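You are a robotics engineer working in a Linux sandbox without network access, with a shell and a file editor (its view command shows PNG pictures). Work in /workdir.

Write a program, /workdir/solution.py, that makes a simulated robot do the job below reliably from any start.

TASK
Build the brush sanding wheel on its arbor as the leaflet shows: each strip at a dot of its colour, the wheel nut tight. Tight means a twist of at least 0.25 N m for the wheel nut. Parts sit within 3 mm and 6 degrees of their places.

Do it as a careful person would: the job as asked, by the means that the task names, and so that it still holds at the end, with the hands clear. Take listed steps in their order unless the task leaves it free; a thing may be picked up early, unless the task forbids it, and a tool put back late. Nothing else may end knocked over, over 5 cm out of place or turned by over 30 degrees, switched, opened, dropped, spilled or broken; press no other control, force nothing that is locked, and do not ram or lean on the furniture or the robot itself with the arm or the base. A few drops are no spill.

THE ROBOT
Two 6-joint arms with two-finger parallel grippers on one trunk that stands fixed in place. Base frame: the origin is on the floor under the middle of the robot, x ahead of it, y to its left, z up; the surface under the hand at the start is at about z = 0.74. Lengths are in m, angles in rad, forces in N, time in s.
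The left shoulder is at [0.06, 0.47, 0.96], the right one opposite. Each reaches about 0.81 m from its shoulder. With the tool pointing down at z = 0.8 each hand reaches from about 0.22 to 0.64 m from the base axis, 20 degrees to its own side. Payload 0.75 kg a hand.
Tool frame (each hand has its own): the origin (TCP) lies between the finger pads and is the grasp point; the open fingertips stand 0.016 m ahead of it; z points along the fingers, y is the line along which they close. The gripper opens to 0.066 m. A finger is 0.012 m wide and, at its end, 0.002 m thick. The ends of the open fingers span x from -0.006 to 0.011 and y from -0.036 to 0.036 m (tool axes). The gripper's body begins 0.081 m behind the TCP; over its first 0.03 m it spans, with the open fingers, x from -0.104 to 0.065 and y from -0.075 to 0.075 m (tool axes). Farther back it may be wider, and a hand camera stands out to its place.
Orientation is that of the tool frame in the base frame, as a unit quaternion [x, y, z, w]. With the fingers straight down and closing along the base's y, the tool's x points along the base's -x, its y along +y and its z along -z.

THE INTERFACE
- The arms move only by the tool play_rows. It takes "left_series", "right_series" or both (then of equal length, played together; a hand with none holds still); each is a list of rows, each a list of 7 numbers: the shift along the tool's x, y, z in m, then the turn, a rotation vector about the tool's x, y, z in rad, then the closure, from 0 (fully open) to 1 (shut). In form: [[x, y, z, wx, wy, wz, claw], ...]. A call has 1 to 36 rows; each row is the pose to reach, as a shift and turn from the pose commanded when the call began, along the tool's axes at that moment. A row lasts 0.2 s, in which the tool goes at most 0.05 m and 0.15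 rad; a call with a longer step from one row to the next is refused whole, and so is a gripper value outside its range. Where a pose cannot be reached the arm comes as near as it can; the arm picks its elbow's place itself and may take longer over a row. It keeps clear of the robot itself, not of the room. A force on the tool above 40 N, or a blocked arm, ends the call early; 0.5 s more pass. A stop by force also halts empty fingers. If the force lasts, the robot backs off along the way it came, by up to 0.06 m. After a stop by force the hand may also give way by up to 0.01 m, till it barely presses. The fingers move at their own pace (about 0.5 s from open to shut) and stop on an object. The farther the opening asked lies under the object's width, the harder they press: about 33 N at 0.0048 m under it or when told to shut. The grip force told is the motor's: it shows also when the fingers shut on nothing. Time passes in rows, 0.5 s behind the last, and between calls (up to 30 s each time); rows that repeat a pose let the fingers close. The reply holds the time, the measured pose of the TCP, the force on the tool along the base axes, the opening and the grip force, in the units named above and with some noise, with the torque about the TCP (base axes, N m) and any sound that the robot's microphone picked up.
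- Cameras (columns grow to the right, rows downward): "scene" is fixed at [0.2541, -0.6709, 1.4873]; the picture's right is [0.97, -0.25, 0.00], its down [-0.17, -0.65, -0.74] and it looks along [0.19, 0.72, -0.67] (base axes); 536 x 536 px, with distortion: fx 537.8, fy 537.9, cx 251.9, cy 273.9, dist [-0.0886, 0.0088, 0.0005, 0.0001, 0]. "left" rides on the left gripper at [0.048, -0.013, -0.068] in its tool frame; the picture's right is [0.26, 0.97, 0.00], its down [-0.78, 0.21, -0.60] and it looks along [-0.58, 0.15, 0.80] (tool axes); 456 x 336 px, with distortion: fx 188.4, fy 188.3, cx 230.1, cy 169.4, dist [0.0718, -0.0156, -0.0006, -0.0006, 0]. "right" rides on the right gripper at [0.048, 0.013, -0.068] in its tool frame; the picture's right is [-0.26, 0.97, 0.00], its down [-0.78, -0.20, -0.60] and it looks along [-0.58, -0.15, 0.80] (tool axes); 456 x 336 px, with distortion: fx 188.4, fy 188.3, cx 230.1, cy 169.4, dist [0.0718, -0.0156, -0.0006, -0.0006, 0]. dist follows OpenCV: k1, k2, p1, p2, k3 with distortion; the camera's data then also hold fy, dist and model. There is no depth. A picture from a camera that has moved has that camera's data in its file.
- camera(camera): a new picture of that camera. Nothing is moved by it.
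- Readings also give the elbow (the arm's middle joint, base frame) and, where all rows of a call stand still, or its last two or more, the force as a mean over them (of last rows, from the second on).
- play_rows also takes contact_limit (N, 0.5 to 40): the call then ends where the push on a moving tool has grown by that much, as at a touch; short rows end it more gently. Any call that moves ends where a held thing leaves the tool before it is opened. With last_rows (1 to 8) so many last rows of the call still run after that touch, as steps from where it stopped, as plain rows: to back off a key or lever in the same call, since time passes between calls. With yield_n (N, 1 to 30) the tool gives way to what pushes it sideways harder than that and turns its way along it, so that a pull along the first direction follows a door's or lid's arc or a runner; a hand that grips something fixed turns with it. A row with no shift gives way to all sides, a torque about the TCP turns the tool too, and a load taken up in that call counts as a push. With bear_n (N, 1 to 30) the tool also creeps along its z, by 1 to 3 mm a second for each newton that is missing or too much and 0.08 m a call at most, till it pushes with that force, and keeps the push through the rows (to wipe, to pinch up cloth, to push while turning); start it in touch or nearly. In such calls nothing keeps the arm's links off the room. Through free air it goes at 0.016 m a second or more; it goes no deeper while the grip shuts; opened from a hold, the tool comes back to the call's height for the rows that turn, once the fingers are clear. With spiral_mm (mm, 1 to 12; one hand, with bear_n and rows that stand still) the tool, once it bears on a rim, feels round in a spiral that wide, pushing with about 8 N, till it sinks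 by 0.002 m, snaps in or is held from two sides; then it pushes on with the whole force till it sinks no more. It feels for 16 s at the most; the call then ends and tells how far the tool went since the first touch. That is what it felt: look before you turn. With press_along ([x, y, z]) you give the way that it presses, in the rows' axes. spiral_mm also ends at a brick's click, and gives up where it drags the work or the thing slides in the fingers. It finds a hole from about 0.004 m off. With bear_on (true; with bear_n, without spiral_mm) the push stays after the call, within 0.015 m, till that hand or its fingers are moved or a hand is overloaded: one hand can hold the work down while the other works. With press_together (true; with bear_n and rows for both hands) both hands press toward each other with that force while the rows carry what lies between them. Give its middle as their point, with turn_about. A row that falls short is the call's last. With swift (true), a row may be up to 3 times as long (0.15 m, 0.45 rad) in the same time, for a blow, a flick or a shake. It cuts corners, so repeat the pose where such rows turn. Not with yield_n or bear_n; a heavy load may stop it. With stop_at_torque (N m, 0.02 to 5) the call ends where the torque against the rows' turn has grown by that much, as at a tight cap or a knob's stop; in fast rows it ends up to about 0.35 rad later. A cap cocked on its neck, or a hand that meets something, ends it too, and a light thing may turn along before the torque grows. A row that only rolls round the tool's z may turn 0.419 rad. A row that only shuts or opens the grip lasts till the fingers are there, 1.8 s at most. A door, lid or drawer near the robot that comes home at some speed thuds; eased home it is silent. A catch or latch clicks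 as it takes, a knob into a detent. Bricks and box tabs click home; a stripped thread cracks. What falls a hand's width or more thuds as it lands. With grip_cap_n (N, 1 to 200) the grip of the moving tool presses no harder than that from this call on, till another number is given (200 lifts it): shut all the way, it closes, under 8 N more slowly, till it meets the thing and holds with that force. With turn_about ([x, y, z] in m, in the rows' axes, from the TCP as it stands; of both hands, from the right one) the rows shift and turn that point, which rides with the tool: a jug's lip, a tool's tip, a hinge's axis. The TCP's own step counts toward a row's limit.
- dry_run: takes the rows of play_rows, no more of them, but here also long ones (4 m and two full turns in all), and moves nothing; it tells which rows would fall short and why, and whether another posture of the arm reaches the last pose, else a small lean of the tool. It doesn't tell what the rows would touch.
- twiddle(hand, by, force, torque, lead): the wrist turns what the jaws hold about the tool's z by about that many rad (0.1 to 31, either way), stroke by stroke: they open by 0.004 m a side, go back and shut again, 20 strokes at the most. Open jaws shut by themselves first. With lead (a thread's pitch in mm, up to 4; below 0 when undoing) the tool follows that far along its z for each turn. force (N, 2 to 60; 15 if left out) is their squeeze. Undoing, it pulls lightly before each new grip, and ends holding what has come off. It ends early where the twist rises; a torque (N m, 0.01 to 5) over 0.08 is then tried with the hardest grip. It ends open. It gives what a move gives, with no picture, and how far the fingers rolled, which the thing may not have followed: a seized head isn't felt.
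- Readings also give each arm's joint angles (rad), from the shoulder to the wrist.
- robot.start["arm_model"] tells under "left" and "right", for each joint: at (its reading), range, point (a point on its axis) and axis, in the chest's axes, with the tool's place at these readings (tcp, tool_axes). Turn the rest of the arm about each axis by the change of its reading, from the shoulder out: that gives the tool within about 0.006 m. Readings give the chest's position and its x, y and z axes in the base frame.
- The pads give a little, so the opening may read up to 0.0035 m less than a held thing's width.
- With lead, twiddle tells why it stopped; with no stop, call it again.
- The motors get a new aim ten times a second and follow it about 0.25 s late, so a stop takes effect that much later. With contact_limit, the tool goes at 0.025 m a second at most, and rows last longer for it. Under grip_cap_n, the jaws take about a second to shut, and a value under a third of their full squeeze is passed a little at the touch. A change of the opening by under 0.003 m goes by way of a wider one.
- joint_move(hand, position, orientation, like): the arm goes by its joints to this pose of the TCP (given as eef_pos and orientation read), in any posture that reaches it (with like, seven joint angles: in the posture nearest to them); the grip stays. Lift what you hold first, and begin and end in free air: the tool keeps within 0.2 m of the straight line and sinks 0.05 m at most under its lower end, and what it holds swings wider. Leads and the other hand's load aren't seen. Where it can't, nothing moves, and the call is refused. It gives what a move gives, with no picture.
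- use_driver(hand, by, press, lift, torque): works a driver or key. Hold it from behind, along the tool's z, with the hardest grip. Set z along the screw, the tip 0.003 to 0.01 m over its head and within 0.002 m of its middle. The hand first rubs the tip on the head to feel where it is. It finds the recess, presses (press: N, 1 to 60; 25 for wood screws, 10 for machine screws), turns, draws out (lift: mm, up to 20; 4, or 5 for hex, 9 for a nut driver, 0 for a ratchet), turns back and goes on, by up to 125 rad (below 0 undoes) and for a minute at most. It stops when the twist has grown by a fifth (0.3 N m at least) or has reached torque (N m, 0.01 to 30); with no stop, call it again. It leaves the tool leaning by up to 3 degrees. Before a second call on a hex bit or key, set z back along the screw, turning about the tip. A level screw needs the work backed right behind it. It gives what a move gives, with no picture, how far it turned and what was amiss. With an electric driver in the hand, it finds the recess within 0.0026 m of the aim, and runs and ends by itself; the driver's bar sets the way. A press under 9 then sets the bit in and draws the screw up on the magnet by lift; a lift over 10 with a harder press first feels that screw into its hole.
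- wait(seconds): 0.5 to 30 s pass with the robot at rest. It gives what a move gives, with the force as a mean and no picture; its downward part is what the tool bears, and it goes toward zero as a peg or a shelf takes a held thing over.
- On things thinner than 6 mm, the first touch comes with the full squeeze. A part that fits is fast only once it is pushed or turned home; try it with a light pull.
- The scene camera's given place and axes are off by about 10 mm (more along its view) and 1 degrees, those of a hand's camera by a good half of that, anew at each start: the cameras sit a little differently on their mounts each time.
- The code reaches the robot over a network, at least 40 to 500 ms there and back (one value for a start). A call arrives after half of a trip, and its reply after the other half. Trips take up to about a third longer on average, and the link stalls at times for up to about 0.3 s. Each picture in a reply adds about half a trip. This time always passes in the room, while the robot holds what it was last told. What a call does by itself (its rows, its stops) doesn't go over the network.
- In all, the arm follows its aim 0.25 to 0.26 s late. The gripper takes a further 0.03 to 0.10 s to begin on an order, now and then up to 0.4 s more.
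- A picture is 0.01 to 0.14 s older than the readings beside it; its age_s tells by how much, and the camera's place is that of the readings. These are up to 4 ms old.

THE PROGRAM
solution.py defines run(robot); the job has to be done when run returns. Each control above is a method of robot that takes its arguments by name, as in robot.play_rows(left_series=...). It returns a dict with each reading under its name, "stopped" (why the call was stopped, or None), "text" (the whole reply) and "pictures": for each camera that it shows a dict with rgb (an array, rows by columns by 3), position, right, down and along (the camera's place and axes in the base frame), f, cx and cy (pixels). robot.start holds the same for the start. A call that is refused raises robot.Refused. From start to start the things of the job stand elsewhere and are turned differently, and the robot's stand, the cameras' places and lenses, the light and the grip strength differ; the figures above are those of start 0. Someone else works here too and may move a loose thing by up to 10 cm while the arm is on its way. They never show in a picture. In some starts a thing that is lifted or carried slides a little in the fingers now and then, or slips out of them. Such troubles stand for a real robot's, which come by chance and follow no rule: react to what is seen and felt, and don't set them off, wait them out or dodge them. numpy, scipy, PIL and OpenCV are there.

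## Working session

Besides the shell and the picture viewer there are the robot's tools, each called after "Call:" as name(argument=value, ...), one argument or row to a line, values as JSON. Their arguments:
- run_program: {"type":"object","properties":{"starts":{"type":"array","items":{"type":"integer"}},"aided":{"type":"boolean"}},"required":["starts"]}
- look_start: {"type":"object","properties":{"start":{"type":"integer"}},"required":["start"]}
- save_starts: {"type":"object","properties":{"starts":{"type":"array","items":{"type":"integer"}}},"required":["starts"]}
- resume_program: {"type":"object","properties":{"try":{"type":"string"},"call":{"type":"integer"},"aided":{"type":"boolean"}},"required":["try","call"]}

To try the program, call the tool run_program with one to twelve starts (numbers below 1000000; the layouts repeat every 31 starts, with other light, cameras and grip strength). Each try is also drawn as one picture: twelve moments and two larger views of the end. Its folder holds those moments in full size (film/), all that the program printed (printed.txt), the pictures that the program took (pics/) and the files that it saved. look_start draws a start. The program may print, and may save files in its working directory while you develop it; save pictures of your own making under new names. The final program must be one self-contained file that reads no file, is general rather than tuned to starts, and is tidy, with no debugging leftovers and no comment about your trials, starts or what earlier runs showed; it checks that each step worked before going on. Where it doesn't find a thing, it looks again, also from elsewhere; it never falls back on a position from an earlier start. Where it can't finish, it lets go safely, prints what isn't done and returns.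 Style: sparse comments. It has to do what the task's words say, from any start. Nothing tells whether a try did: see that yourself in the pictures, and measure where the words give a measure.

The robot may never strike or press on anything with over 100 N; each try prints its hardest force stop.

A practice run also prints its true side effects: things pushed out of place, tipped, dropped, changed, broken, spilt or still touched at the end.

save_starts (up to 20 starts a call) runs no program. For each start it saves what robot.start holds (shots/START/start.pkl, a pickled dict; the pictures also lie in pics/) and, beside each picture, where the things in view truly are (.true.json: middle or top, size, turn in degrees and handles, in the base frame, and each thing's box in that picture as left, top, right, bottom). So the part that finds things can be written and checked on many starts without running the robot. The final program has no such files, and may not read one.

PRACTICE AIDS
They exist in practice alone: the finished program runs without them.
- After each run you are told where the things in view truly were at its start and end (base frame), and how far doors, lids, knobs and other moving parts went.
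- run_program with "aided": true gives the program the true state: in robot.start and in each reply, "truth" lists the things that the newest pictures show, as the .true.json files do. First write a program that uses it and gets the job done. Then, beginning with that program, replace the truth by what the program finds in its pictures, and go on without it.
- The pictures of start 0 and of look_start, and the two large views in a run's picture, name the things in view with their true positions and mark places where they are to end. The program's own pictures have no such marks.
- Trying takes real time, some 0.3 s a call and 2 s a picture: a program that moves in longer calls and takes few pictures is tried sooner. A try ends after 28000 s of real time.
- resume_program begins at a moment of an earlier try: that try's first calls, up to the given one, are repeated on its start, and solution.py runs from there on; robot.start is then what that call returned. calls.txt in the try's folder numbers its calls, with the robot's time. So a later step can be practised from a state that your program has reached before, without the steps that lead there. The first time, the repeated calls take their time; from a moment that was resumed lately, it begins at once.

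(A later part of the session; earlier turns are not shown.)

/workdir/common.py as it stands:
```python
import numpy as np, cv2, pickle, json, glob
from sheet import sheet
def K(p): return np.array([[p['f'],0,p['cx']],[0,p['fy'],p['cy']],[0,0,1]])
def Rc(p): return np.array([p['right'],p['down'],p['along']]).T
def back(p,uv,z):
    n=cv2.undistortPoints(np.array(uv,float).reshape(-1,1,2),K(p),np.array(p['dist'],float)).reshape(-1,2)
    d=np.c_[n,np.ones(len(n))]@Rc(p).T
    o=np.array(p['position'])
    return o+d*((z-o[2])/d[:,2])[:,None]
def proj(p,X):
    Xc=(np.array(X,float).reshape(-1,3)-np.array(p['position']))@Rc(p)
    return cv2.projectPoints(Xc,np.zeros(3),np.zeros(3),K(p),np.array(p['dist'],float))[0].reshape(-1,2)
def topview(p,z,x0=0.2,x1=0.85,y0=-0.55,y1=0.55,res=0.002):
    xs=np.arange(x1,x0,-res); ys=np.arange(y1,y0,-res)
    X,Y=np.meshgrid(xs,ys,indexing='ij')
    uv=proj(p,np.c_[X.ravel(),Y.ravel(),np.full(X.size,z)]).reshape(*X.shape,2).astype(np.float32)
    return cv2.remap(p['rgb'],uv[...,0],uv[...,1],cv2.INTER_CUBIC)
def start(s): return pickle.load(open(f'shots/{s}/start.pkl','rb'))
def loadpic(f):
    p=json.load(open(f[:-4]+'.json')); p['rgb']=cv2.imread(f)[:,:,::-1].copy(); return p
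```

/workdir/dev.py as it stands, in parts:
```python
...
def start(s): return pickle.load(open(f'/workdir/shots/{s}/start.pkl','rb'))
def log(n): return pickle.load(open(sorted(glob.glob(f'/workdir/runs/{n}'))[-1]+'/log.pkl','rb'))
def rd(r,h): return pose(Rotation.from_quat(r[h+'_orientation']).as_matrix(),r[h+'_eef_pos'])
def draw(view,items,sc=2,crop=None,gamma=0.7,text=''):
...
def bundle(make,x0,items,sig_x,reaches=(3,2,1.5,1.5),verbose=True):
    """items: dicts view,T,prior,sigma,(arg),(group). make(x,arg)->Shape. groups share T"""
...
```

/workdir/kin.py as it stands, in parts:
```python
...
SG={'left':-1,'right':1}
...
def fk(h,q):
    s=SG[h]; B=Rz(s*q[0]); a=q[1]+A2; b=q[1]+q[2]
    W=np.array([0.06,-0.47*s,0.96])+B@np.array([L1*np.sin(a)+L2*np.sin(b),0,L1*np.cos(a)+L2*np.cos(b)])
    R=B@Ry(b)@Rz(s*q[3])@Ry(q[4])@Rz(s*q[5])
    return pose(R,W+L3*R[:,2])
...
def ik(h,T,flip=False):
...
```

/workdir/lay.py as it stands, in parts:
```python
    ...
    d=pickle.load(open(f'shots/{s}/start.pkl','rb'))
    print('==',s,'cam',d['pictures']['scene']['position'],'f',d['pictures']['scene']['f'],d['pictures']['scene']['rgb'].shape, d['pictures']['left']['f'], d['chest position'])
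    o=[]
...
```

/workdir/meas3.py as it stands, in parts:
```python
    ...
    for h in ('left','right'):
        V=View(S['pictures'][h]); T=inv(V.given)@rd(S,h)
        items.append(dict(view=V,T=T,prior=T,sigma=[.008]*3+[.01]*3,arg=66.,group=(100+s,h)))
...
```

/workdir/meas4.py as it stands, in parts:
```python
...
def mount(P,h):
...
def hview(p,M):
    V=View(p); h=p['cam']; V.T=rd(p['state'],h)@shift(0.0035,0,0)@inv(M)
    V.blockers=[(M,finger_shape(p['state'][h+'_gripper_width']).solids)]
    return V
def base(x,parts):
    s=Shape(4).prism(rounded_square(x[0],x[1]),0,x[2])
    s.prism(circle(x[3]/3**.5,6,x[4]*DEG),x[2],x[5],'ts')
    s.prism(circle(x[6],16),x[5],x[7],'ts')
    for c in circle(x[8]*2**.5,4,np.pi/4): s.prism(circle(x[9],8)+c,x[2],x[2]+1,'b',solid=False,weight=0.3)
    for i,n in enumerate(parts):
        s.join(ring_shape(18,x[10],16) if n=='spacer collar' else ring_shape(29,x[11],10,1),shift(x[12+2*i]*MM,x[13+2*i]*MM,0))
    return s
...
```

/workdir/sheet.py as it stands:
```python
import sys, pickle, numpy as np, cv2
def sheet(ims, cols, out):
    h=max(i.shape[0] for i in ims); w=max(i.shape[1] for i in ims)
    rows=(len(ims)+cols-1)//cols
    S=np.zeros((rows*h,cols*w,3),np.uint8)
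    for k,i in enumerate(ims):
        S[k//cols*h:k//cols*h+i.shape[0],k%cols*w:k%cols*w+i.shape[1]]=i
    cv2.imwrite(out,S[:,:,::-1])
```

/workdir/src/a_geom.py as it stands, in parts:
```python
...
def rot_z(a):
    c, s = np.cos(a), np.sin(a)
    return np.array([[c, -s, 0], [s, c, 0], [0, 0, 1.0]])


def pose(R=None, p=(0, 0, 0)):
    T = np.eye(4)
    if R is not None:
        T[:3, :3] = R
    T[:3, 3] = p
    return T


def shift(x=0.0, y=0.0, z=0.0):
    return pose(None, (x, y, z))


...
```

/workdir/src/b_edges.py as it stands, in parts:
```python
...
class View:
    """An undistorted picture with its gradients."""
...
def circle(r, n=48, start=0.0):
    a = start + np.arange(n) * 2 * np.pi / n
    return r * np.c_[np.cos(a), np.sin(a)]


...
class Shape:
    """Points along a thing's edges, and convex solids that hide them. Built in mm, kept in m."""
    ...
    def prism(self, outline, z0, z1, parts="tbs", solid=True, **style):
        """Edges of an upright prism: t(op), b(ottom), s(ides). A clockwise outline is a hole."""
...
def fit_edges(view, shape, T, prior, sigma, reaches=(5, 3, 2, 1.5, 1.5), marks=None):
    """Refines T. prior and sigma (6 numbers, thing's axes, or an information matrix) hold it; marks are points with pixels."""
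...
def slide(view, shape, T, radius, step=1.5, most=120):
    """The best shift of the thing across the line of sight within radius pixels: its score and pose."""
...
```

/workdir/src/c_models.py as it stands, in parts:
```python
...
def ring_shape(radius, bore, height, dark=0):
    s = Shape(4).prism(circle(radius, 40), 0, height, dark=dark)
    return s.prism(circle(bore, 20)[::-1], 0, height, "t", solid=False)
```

View /workdir/v/a.png

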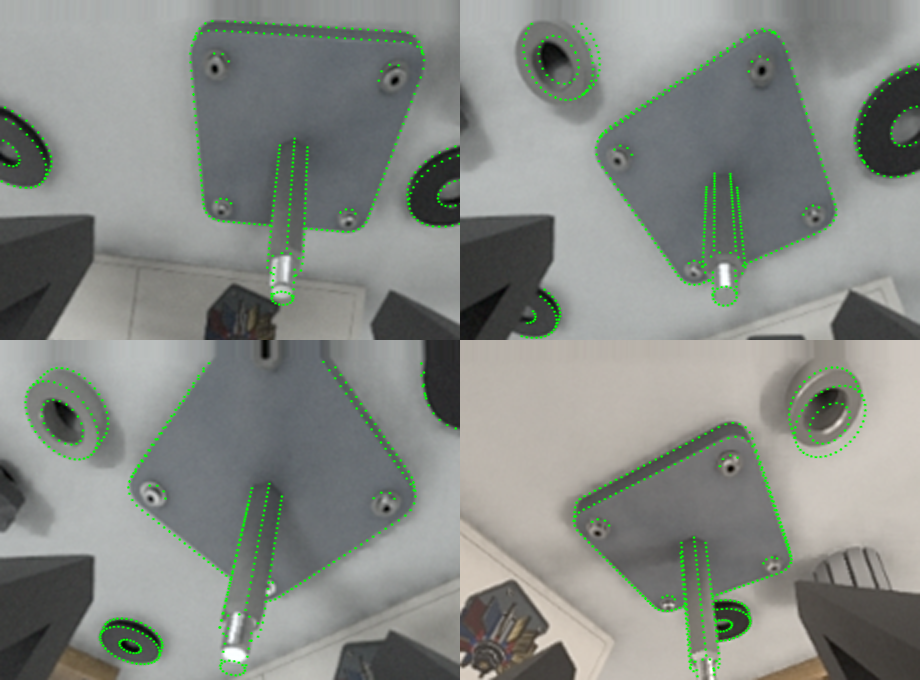

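```bash
cd /workdir && cat > meas5.py <<'E'
from meas4 import *
st=int(sys.argv[1]); P=log(f'009_start{st}')['pics']; B=np.array([0.526,0.026,0.74])
tr=[t for t in P[0]['truth'] if t['name'] in('spacer collar','flange')]; parts=[t['name'] for t in tr]
x0=[60,12,12,16,0,106,5.5,126,47,6.5,10.5,10.5]
M={h:mount(P,h) for h in('left','right')}
items=[]; sh=base(x0,[])
for p in P:
    if p['tag']!='base': continue
    V=hview(p,M[p['cam']]); T0=inv(V.T)@shift(*B); cand=[]
    for a in (-0.05,0,0.05):
        for sc in (0.96,1.04):
            T=pose(rot_z(a))@T0; T[:3,3]*=sc
            cand.append(slide(V,sh,T,30,2))
    cand.sort(key=lambda c:-c[0]); sg=[.03]*3+[.08]*3
    f=max((fit_edges(V,sh,c[1],T0,sg,(8,6,4,3,2)) for c in cand[:3]),key=lambda f:f.score)
    if f.score>0.35: items.append(dict(view=V,T=f.T,prior=T0,sigma=sg,p=p,score=f.score))
print(len(items),np.round([i['score'] for i in items],2))
for ph in (30,0):
    x0[4]=ph
    x=bundle(lambda x,a:base(x,[]),x0,items,[0.001,5,3,2,20,5,2,5,3,2,2,2],(4,3,3,2,2,1.5,1.5,1.5),verbose=False)
    print(x.round(2),np.mean([fit_edges(i['view'],base(x,[]),i['T'],i['prior'],sg,(1.5,)).score for i in items]))
# parts in the plate's frame
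for t in tr:
    out=[]
    s=ring_shape(18,10.5,16) if t['name']=='spacer collar' else ring_shape(29,10.5,10,1)
    for i in items:
        T0=i['T']@shift(*(np.array(t['centre'])-B)[:2],0); sc,T=slide(i['view'],s,T0,14,1)
        f=fit_edges(i['view'],s,T,T0,[.03,.03,.03,.01,.01,.001])
        if f.score>0.6 and f.count>70: out.append((inv(i['T'])@f.T)[:3,3]*1000)
    if out: print(t['name'],t['centre'],len(out),np.median(out,0),np.std(out,0))
sheet([draw(i['view'],[(base(x,[]),i['T'])],2,(110,0,340,170)) for i in (items[0],items[3],items[6],items[16])],2,'v/a.png')
pickle.dump((M,x,[(i['p']['cam'],i['p']['state'],i['T']) for i in items]),open(f'v/base{st}.pkl','wb'))
E
for s in 22 9 14; do python3 meas5.py $s; done
```

```text
28 [0.79 0.67 0.7  0.71 0.78 0.73 0.74 0.62 0.75 0.77 0.8  0.79 0.75 0.74 0.73 0.78 0.73 0.73 0.63 0.76 0.74 0.74 0.73 0.73 0.72 0.55 0.67 0.51]
[ 60.    12.57  12.61  16.6   25.78 104.62   5.03 124.3   48.36   5.41  10.5   10.5 ] 0.6518423087402148
[ 60.    12.59  12.59  17.03   1.29 104.28   5.04 124.22  48.35   5.45  10.5   10.5 ] 0.7357186202655325
spacer collar [0.339, 0.245, 0.748] 2 [-187.458  217.677   -3.577] [0.205 0.29  0.236]
flange [0.603, 0.151, 0.745] 18 [ 81.544 123.507  -7.682] [3.653 5.547 4.498]
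flange [0.369, 0.03, 0.745] 6 [-157.848   -1.035   -3.857] [1.593 3.16  6.2  ]
28 [0.73 0.63 0.61 0.65 0.74 0.68 0.71 0.59 0.71 0.75 0.77 0.76 0.78 0.69 0.69 0.76 0.69 0.71 0.61 0.7  0.68 0.68 0.71 0.77 0.76 0.52 0.65 0.47]
[ 60.    12.58  12.44  16.8   29.39 104.09   4.87 124.18  48.3    4.88  10.5   10.5 ] 0.6442452859545721
[ 60.    12.58  12.42  16.9    0.75 104.1    4.98 124.04  48.33   4.84  10.5   10.5 ] 0.7158940511406519
spacer collar [0.305, 0.057, 0.748] 5 [-221.844   24.45    -3.573] [0.657 1.695 0.375]
flange [0.364, -0.06, 0.745] 7 [-162.648  -95.881   -6.226] [1.016 4.708 1.232]
flange [0.591, -0.061, 0.745] 26 [ 69.856 -94.429  -6.737] [2.229 3.696 3.558]
28 [0.78 0.69 0.74 0.65 0.69 0.7  0.76 0.72 0.74 0.67 0.71 0.84 0.78 0.71 0.77 0.77 0.78 0.75 0.78 0.76 0.72 0.73 0.77 0.72 0.6  0.59 0.64 0.54]
[ 60.    12.49  12.65  16.57  22.41 104.59   4.92 124.21  48.14   5.11  10.5   10.5 ] 0.6611189139105458
[ 60.    12.45  12.69  17.08   0.66 104.36   4.99 124.23  48.18   5.1   10.5   10.5 ] 0.7520117025131555
spacer collar [0.426, -0.017, 0.748] 15 [-99.479 -49.648  -3.032] [0.33  1.076 2.14 ]
flange [0.547, 0.143, 0.745] 13 [ 25.717 114.112  -6.369] [1.138 2.139 2.726]
flange [0.544, -0.169, 0.745] 10 [  22.053 -209.14    -6.55 ] [0.628 6.972 2.976]
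```

View /workdir/v/a.png

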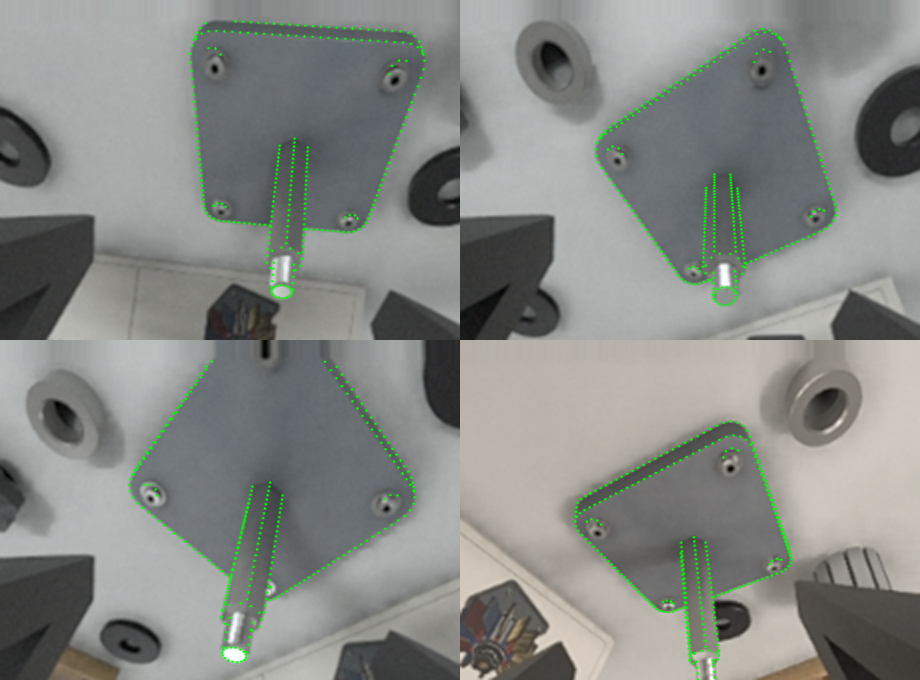

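```bash
cd /workdir && cat > meas6.py <<'E'
from meas4 import *
for st in (14,22,9):
    P=[p for p in log(f'009_start{st}')['pics']]; M,x,I=pickle.load(open(f'v/base{st}.pkl','rb')); B=np.array([0.526,0.029,0.74])
    tr=[t for t in P[0]['truth'] if t['name'] in('spacer collar','flange')]
    views=[hview(p,M[p['cam']]) for p in P if p['tag']=='base']
    out=[]
    for t in tr:
        col=t['name']=='spacer collar'; s=ring_shape(17.5,10.5,16) if col else ring_shape(28.3,10.5,10,1); pts=[];its=[]
        for V,(h,_,Tb) in zip(views,I):
            T0=Tb@shift(*(np.array(t['centre'])-B)[:2],0); sc,T=slide(V,s,T0,14,1)
            f=fit_edges(V,s,T,T0,[.03,.03,.0005,.003,.003,.001])
            if f.score>0.55 and f.count>70: pts.append((inv(Tb)@f.T)[:3,3]*1000); its.append(dict(view=V,T=f.T,prior=T0,sigma=[.03,.03,1e-5,1e-4,1e-4,1e-4]))
        if len(its)<5: continue
        def mk(x,a):
            s=Shape(4).prism(circle(x[0],40),0,x[2],'t',dark=not col); s.prism(circle(x[1],40),0,x[2],'bs',dark=not col,solid=False)
            return s.prism(circle(x[3],20)[::-1],0,x[2],'t',solid=False)
        y=bundle(mk,[17.5,17.5,16,10.5] if col else [28.5,28.5,10,10.5],its,[2,2,2,2],verbose=False)
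        pts=np.array(pts); print(st,t['name'],len(its),y,'base from it',np.array(t['centre'][:2])*1000-np.median(pts,0)[:2],pts.std(0))
E
python3 meas6.py; cat > t.py <<'E'
from dev import *
from common import loadpic
import glob
ims=[]
for f in ['runs/008_start14/pics/'+n for n in ('004_left','010_left','016_left','020_left','025_left','030_left')]+['runs/004_start0/pics/'+n for n in ('003_left','005_left','008_left','010_left','012_left','014_left')]:
    ims.append(draw(View(loadpic(f+'.png')),[],0.66,None,0.8,f[5:]))
sheet(ims,3,'v/a.png')
E
python3 t.py
```

```text
14 spacer collar 15 [18.125 17.976 14.753 10.409] base from it [525.123  31.114] [0.347 0.914 0.079]
14 flange 13 [28.694 28.5   10.394 10.047] base from it [525.352  33.634] [0.38  1.428 0.05 ]
14 flange 9 [28.679 28.637  8.672 10.935] base from it [524.343  32.128] [0.49  0.25  0.069]
22 flange 17 [29.045 28.928  7.357 10.281] base from it [525.967  32.828] [1.516 1.205 0.101]
22 flange 6 [29.009 29.002  7.966 10.809] base from it [524.471  32.866] [3.304 1.095 0.134]
9 spacer collar 5 [17.714 17.694 15.808 10.551] base from it [524.062  33.151] [0.374 0.493 0.018]
9 flange 7 [28.665 28.35   8.587 10.457] base from it [523.637  29.903] [0.696 1.983 0.109]
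9 flange 25 [28.831 28.73   7.825 10.46 ] base from it [525.397  31.411] [0.382 0.601 0.118]
```

View /workdir/v/a.png

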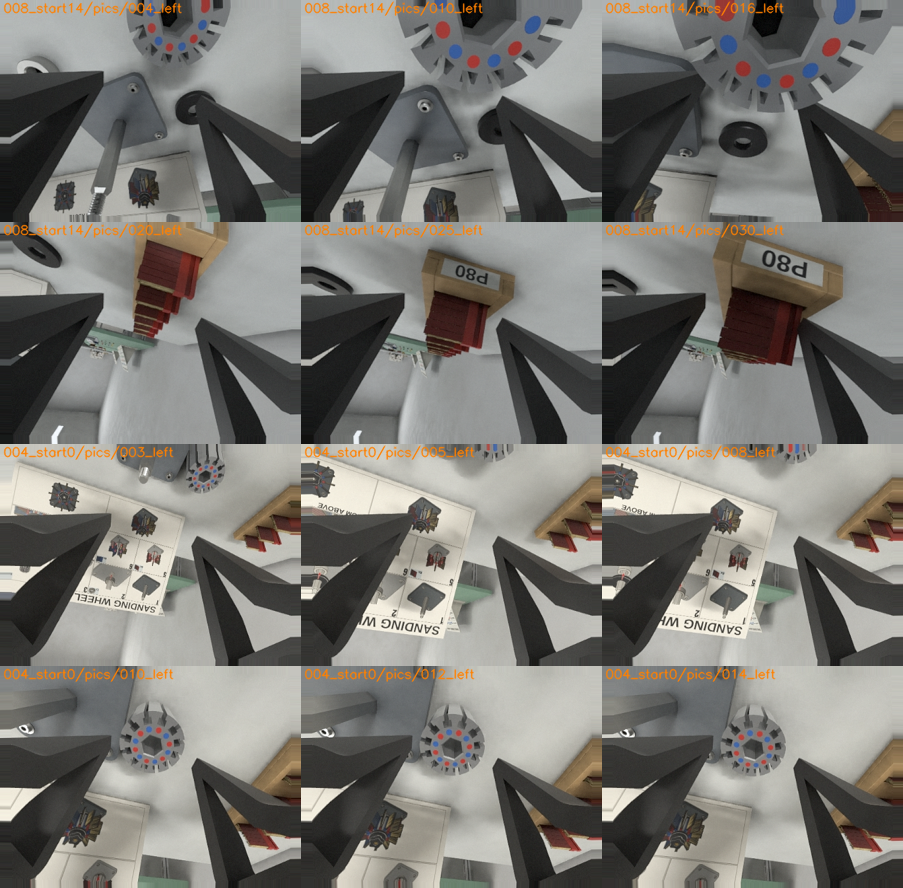

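```bash
cd /workdir && cat > meas7.py <<'E'
from dev import *
import kin
from scipy.optimize import least_squares
def tau(h,q):
    # gravity torques (approx): numeric derivative of the potential energy
    def U(q):
        s=kin.SG[h]; a=q[1]+kin.A2; b=q[1]+q[2]; T=kin.fk(h,q); e=kin.L1*np.cos(a); w=e+kin.L2*np.cos(b)
        return 9.81*(1.2*e*0.5+1.0*(e+w)/2+0.5*w+0.9*(T[2,3]-0.12*T[2,2]+0.01*T[2,0]))
    return np.array([(U(q+np.eye(6)[j]*1e-5)-U(q))/1e-5 for j in range(6)])
for st in (14,22,9):
    M,x,I=pickle.load(open(f'v/base{st}.pkl','rb'))
    for h in ('left','right'):
        D=[];Q=[];TT=[]
        for hh,S,T in I:
            if hh!=h: continue
            true=shift(0.525,0.032,0.74)@inv(T)@M[h]@shift(-0.0035,0,0); R=rd(S,h)
            D.append(np.r_[true[:3,3]-R[:3,3],Rotation.from_matrix(true[:3,:3]@R[:3,:3].T).as_rotvec()]*1000); Q.append(kin.ik(h,R)); TT.append(true)
        D=np.array(D); Q=np.array(Q); G=np.array([tau(h,q) for q in Q])
        print(st,h,'err mean',D.mean(0).round(1),'sd',D.std(0).round(1))
        def res(p,useflex):
            out=[]
            for q,g,T in zip(Q,G,TT):
                E=kin.fk(h,q+p[:6]*1e-3-useflex*g*p[6:12]*1e-3)@shift(*p[12:15]*1e-3)
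                out.append(np.r_[(T[:3,3]-E[:3,3])*1000/1.0,Rotation.from_matrix(T[:3,:3]@E[:3,:3].T).as_rotvec()*1000/5])
            return np.r_[np.ravel(out),p[:6]/30,p[6:12]/10,p[12:]/2]
        for u in (0,1):
            r=least_squares(res,np.zeros(15),args=(u,),loss='soft_l1'); e=res(r.x,u)[:-15].reshape(-1,6)*[1,1,1,5,5,5]
            print('    ',r.x.round(1),'res',(1.48*np.median(np.abs(e),0)).round(1))
E
python3 meas7.py
```

```text
14 left err mean [ -3.5  -4.2   0.9 -15.4 -33.3  13.5] sd [ 1.3  2.3  2.  12.   8.2  7.8]
     [ 15.7 -26.6  37.  -19.  -49.   29.4  -0.   -0.   -0.   -0.   -0.    0.    2.1   0.1   3.5] res [0.8 0.7 0.5 6.6 5.4 4.1]
     [ 16.3 -23.2   0.9 -19.7 -51.7  30.2  -0.   -0.4   7.1   1.2  -1.4   0.4   1.8   0.3   3.2] res [0.7 0.7 0.7 6.8 5.4 3.9]
14 right err mean [ -1.2   2.6   2.3  42.9  -0.7 -22.7] sd [ 1.9  3.1  2.9 18.1  8.1 11.4]
     [ -4.9 -17.6  31.   32.9 -48.4   8.3   0.   -0.    0.   -0.    0.   -0.    2.1   0.6   0. ] res [0.5 0.5 0.8 3.5 5.6 3.2]
     [ -4.9 -28.8  10.6  32.8 -48.9   8.5   0.    0.8   3.7   0.9   5.7   0.2   2.2   0.6   0.3] res [0.5 0.4 0.6 3.9 5.2 3.1]
22 left err mean [  0.    0.5   0.9 -21.3 -10.3 -23.8] sd [ 1.   2.3  0.8 11.8 11.9 15.1]
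     [ -6.5 -14.9  24.4  26.  -28.4 -43.9   0.   -0.    0.    0.   -0.   -0.    0.8   0.    0.7] res [0.7 0.9 0.5 4.3 4.4 2.9]
     [ -6.5  -8.6   8.6  26.  -28.8 -43.9  -0.   -0.5   3.    0.7  -5.4   0.3   0.8   0.    0.5] res [0.7 0.8 0.7 4.  4.3 2.4]
22 right err mean [  0.   -0.5   0.7  44.9  24.1 -31.3] sd [ 3.   2.1  5.   7.5 11.   7.7]
     [-13.  -14.1  19.2  49.6 -17.5   8.1   0.   -0.    0.   -0.    0.   -0.    0.6  -1.1   0.4] res [0.8 2.2 0.6 5.7 2.9 4. ]
     [-13.1  -7.3  -4.3  49.7 -17.3   8.   -0.   -0.6   4.5   0.3  -8.4   0.4   0.5  -1.2   0.4] res [0.7 2.1 0.8 5.8 2.6 4.2]
9 left err mean [  0.6   0.3   2.  -33.6   1.5   1.2] sd [ 2.3  3.2  1.4 14.2 15.4 14.2]
     [ -9.2 -18.2  27.2  35.8 -30.9 -21.8   0.    0.    0.   -0.   -0.   -0.    1.    0.2   1.1] res [1.  1.5 0.5 9.2 4.1 2.5]
     [ -9.  -14.1   5.   35.6 -31.8 -21.5   0.   -0.4   4.3   4.7  -4.8   0.4   0.9   0.3   0.9] res [0.9 1.2 0.5 9.7 4.  2.6]
9 right err mean [  4.2  -6.5  -3.6 -16.7  32.7  41.4] sd [ 2.4  2.4  4.4 18.6 12.9 11.7]
     [-20.3  14.2 -28.8  32.8  48.8 -70.2  -0.    0.   -0.   -0.    0.    0.    1.1  -1.2   1.3] res [1.2 0.7 0.8 3.9 7.4 3.8]
     [-20.4  26.   -0.8  33.2  49.  -70.5  -0.   -0.8  -5.3  -3.5   1.2  -0.2   1.   -1.1   0.8] res [1.  0.8 0.6 4.8 8.  4.2]
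```

```bash
cd /workdir && cat > t.py <<'E'
from dev import *
P=log('009_start14')['pics']
ims=[draw(View(P[k]),[],2,(110,0,340,190),0.6,str(k)) for k in (42,45,47,48,50,51)]
sheet(ims,2,'v/a.png')
E
python3 t.py
```

```text
(no output)
```

View /workdir/v/a.png

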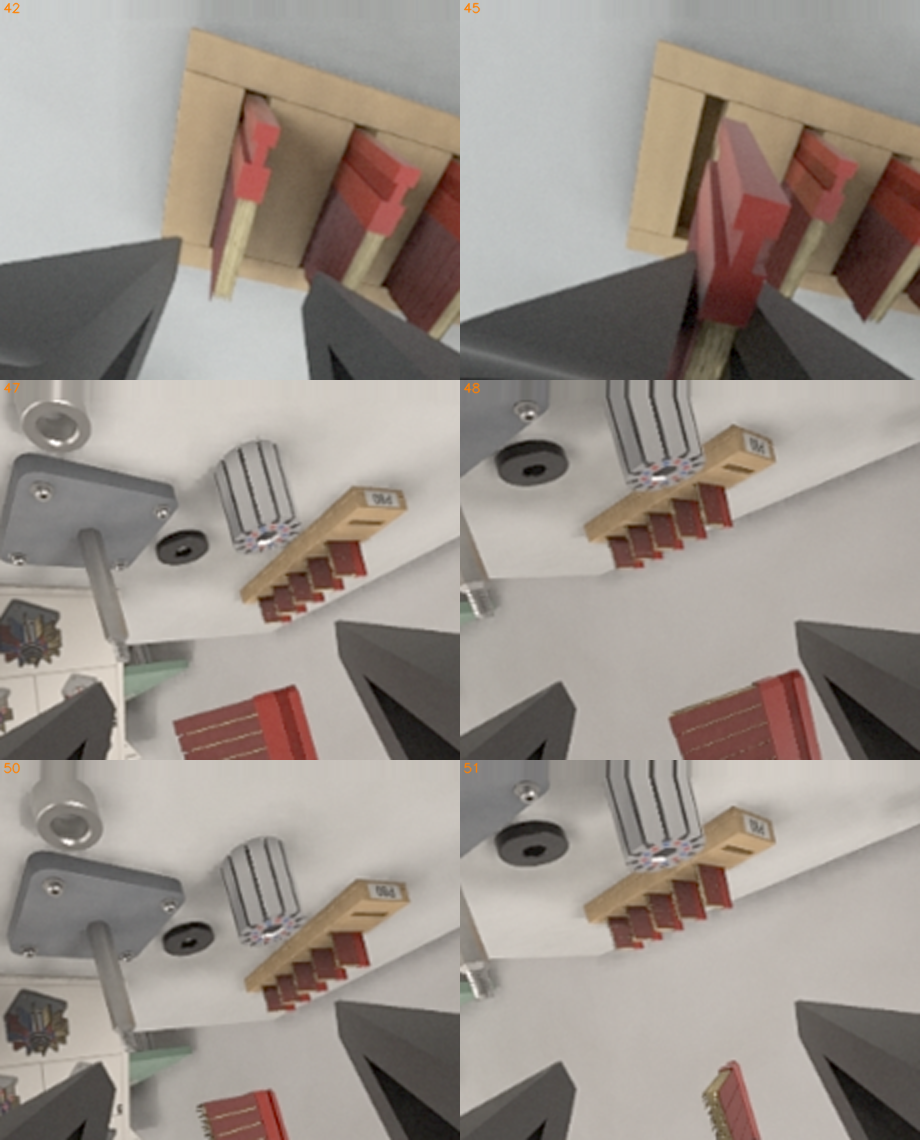

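```bash
cd /workdir && cat > t.py <<'E'
from dev import *
P=log('009_start14')['pics']
ims=[draw(View(P[48]),[],4,(200,135,310,245),0.6),draw(View(P[47]),[],4,(180,140,290,250),0.6),draw(View(P[46]),[],4,(190,40,300,150),0.6),draw(View(P[51]),[],4,(190,135,300,245),0.6)]
sheet(ims,2,'v/a.png')
E
python3 t.py
```

```text
(no output)
```

View /workdir/v/a.png

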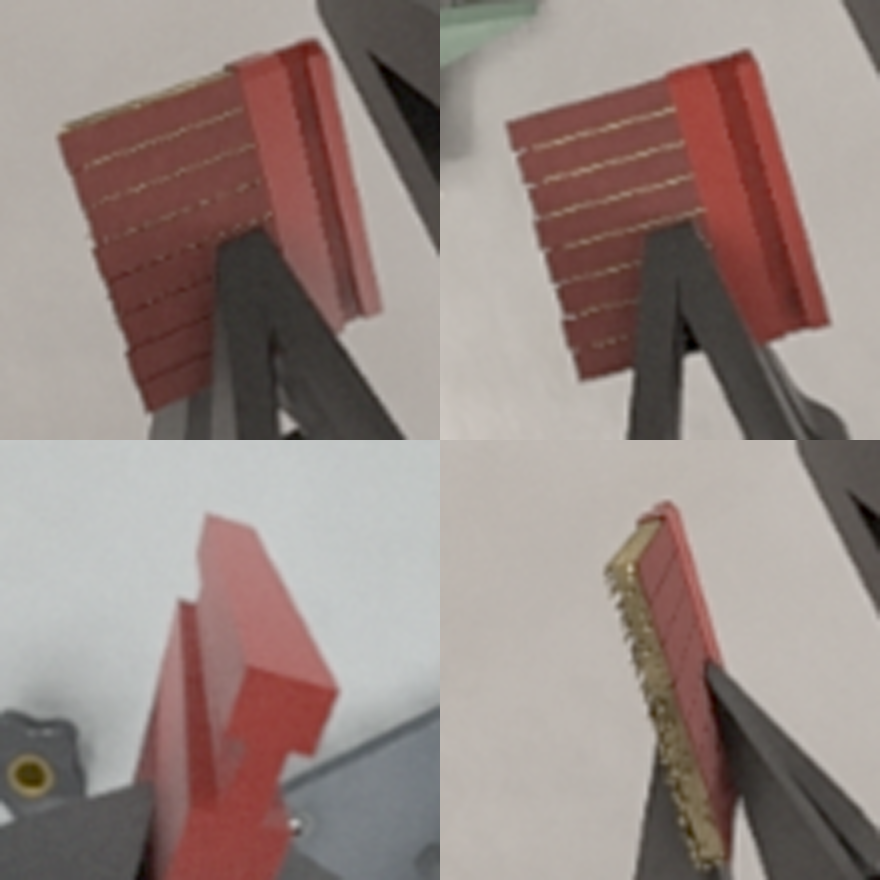

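```bash
cd /workdir && cat > t.py <<'E'
from dev import *
from common import topview
ims=[];C=[]
for s in range(31):
    S=start(s); C.append(np.r_[S['chest position'],np.ravel(S['chest axes'])[[1,2,5]]])
    im=topview(S['pictures']['scene'],0.75,0.18,0.95,-0.55,0.62,0.0052); cv2.putText(im,str(s),(2,12),0,0.45,(255,255,0),1); ims.append(im)
print(np.min(C,0)*1000,np.max(C,0)*1000)
sheet(ims,5,'v/a.png')
E
python3 t.py
```

```text
[ -0.2  -0.2 959.8  -0.2   0.    0. ] [  0.3   0.2 960.2   0.    0.    0. ]
```

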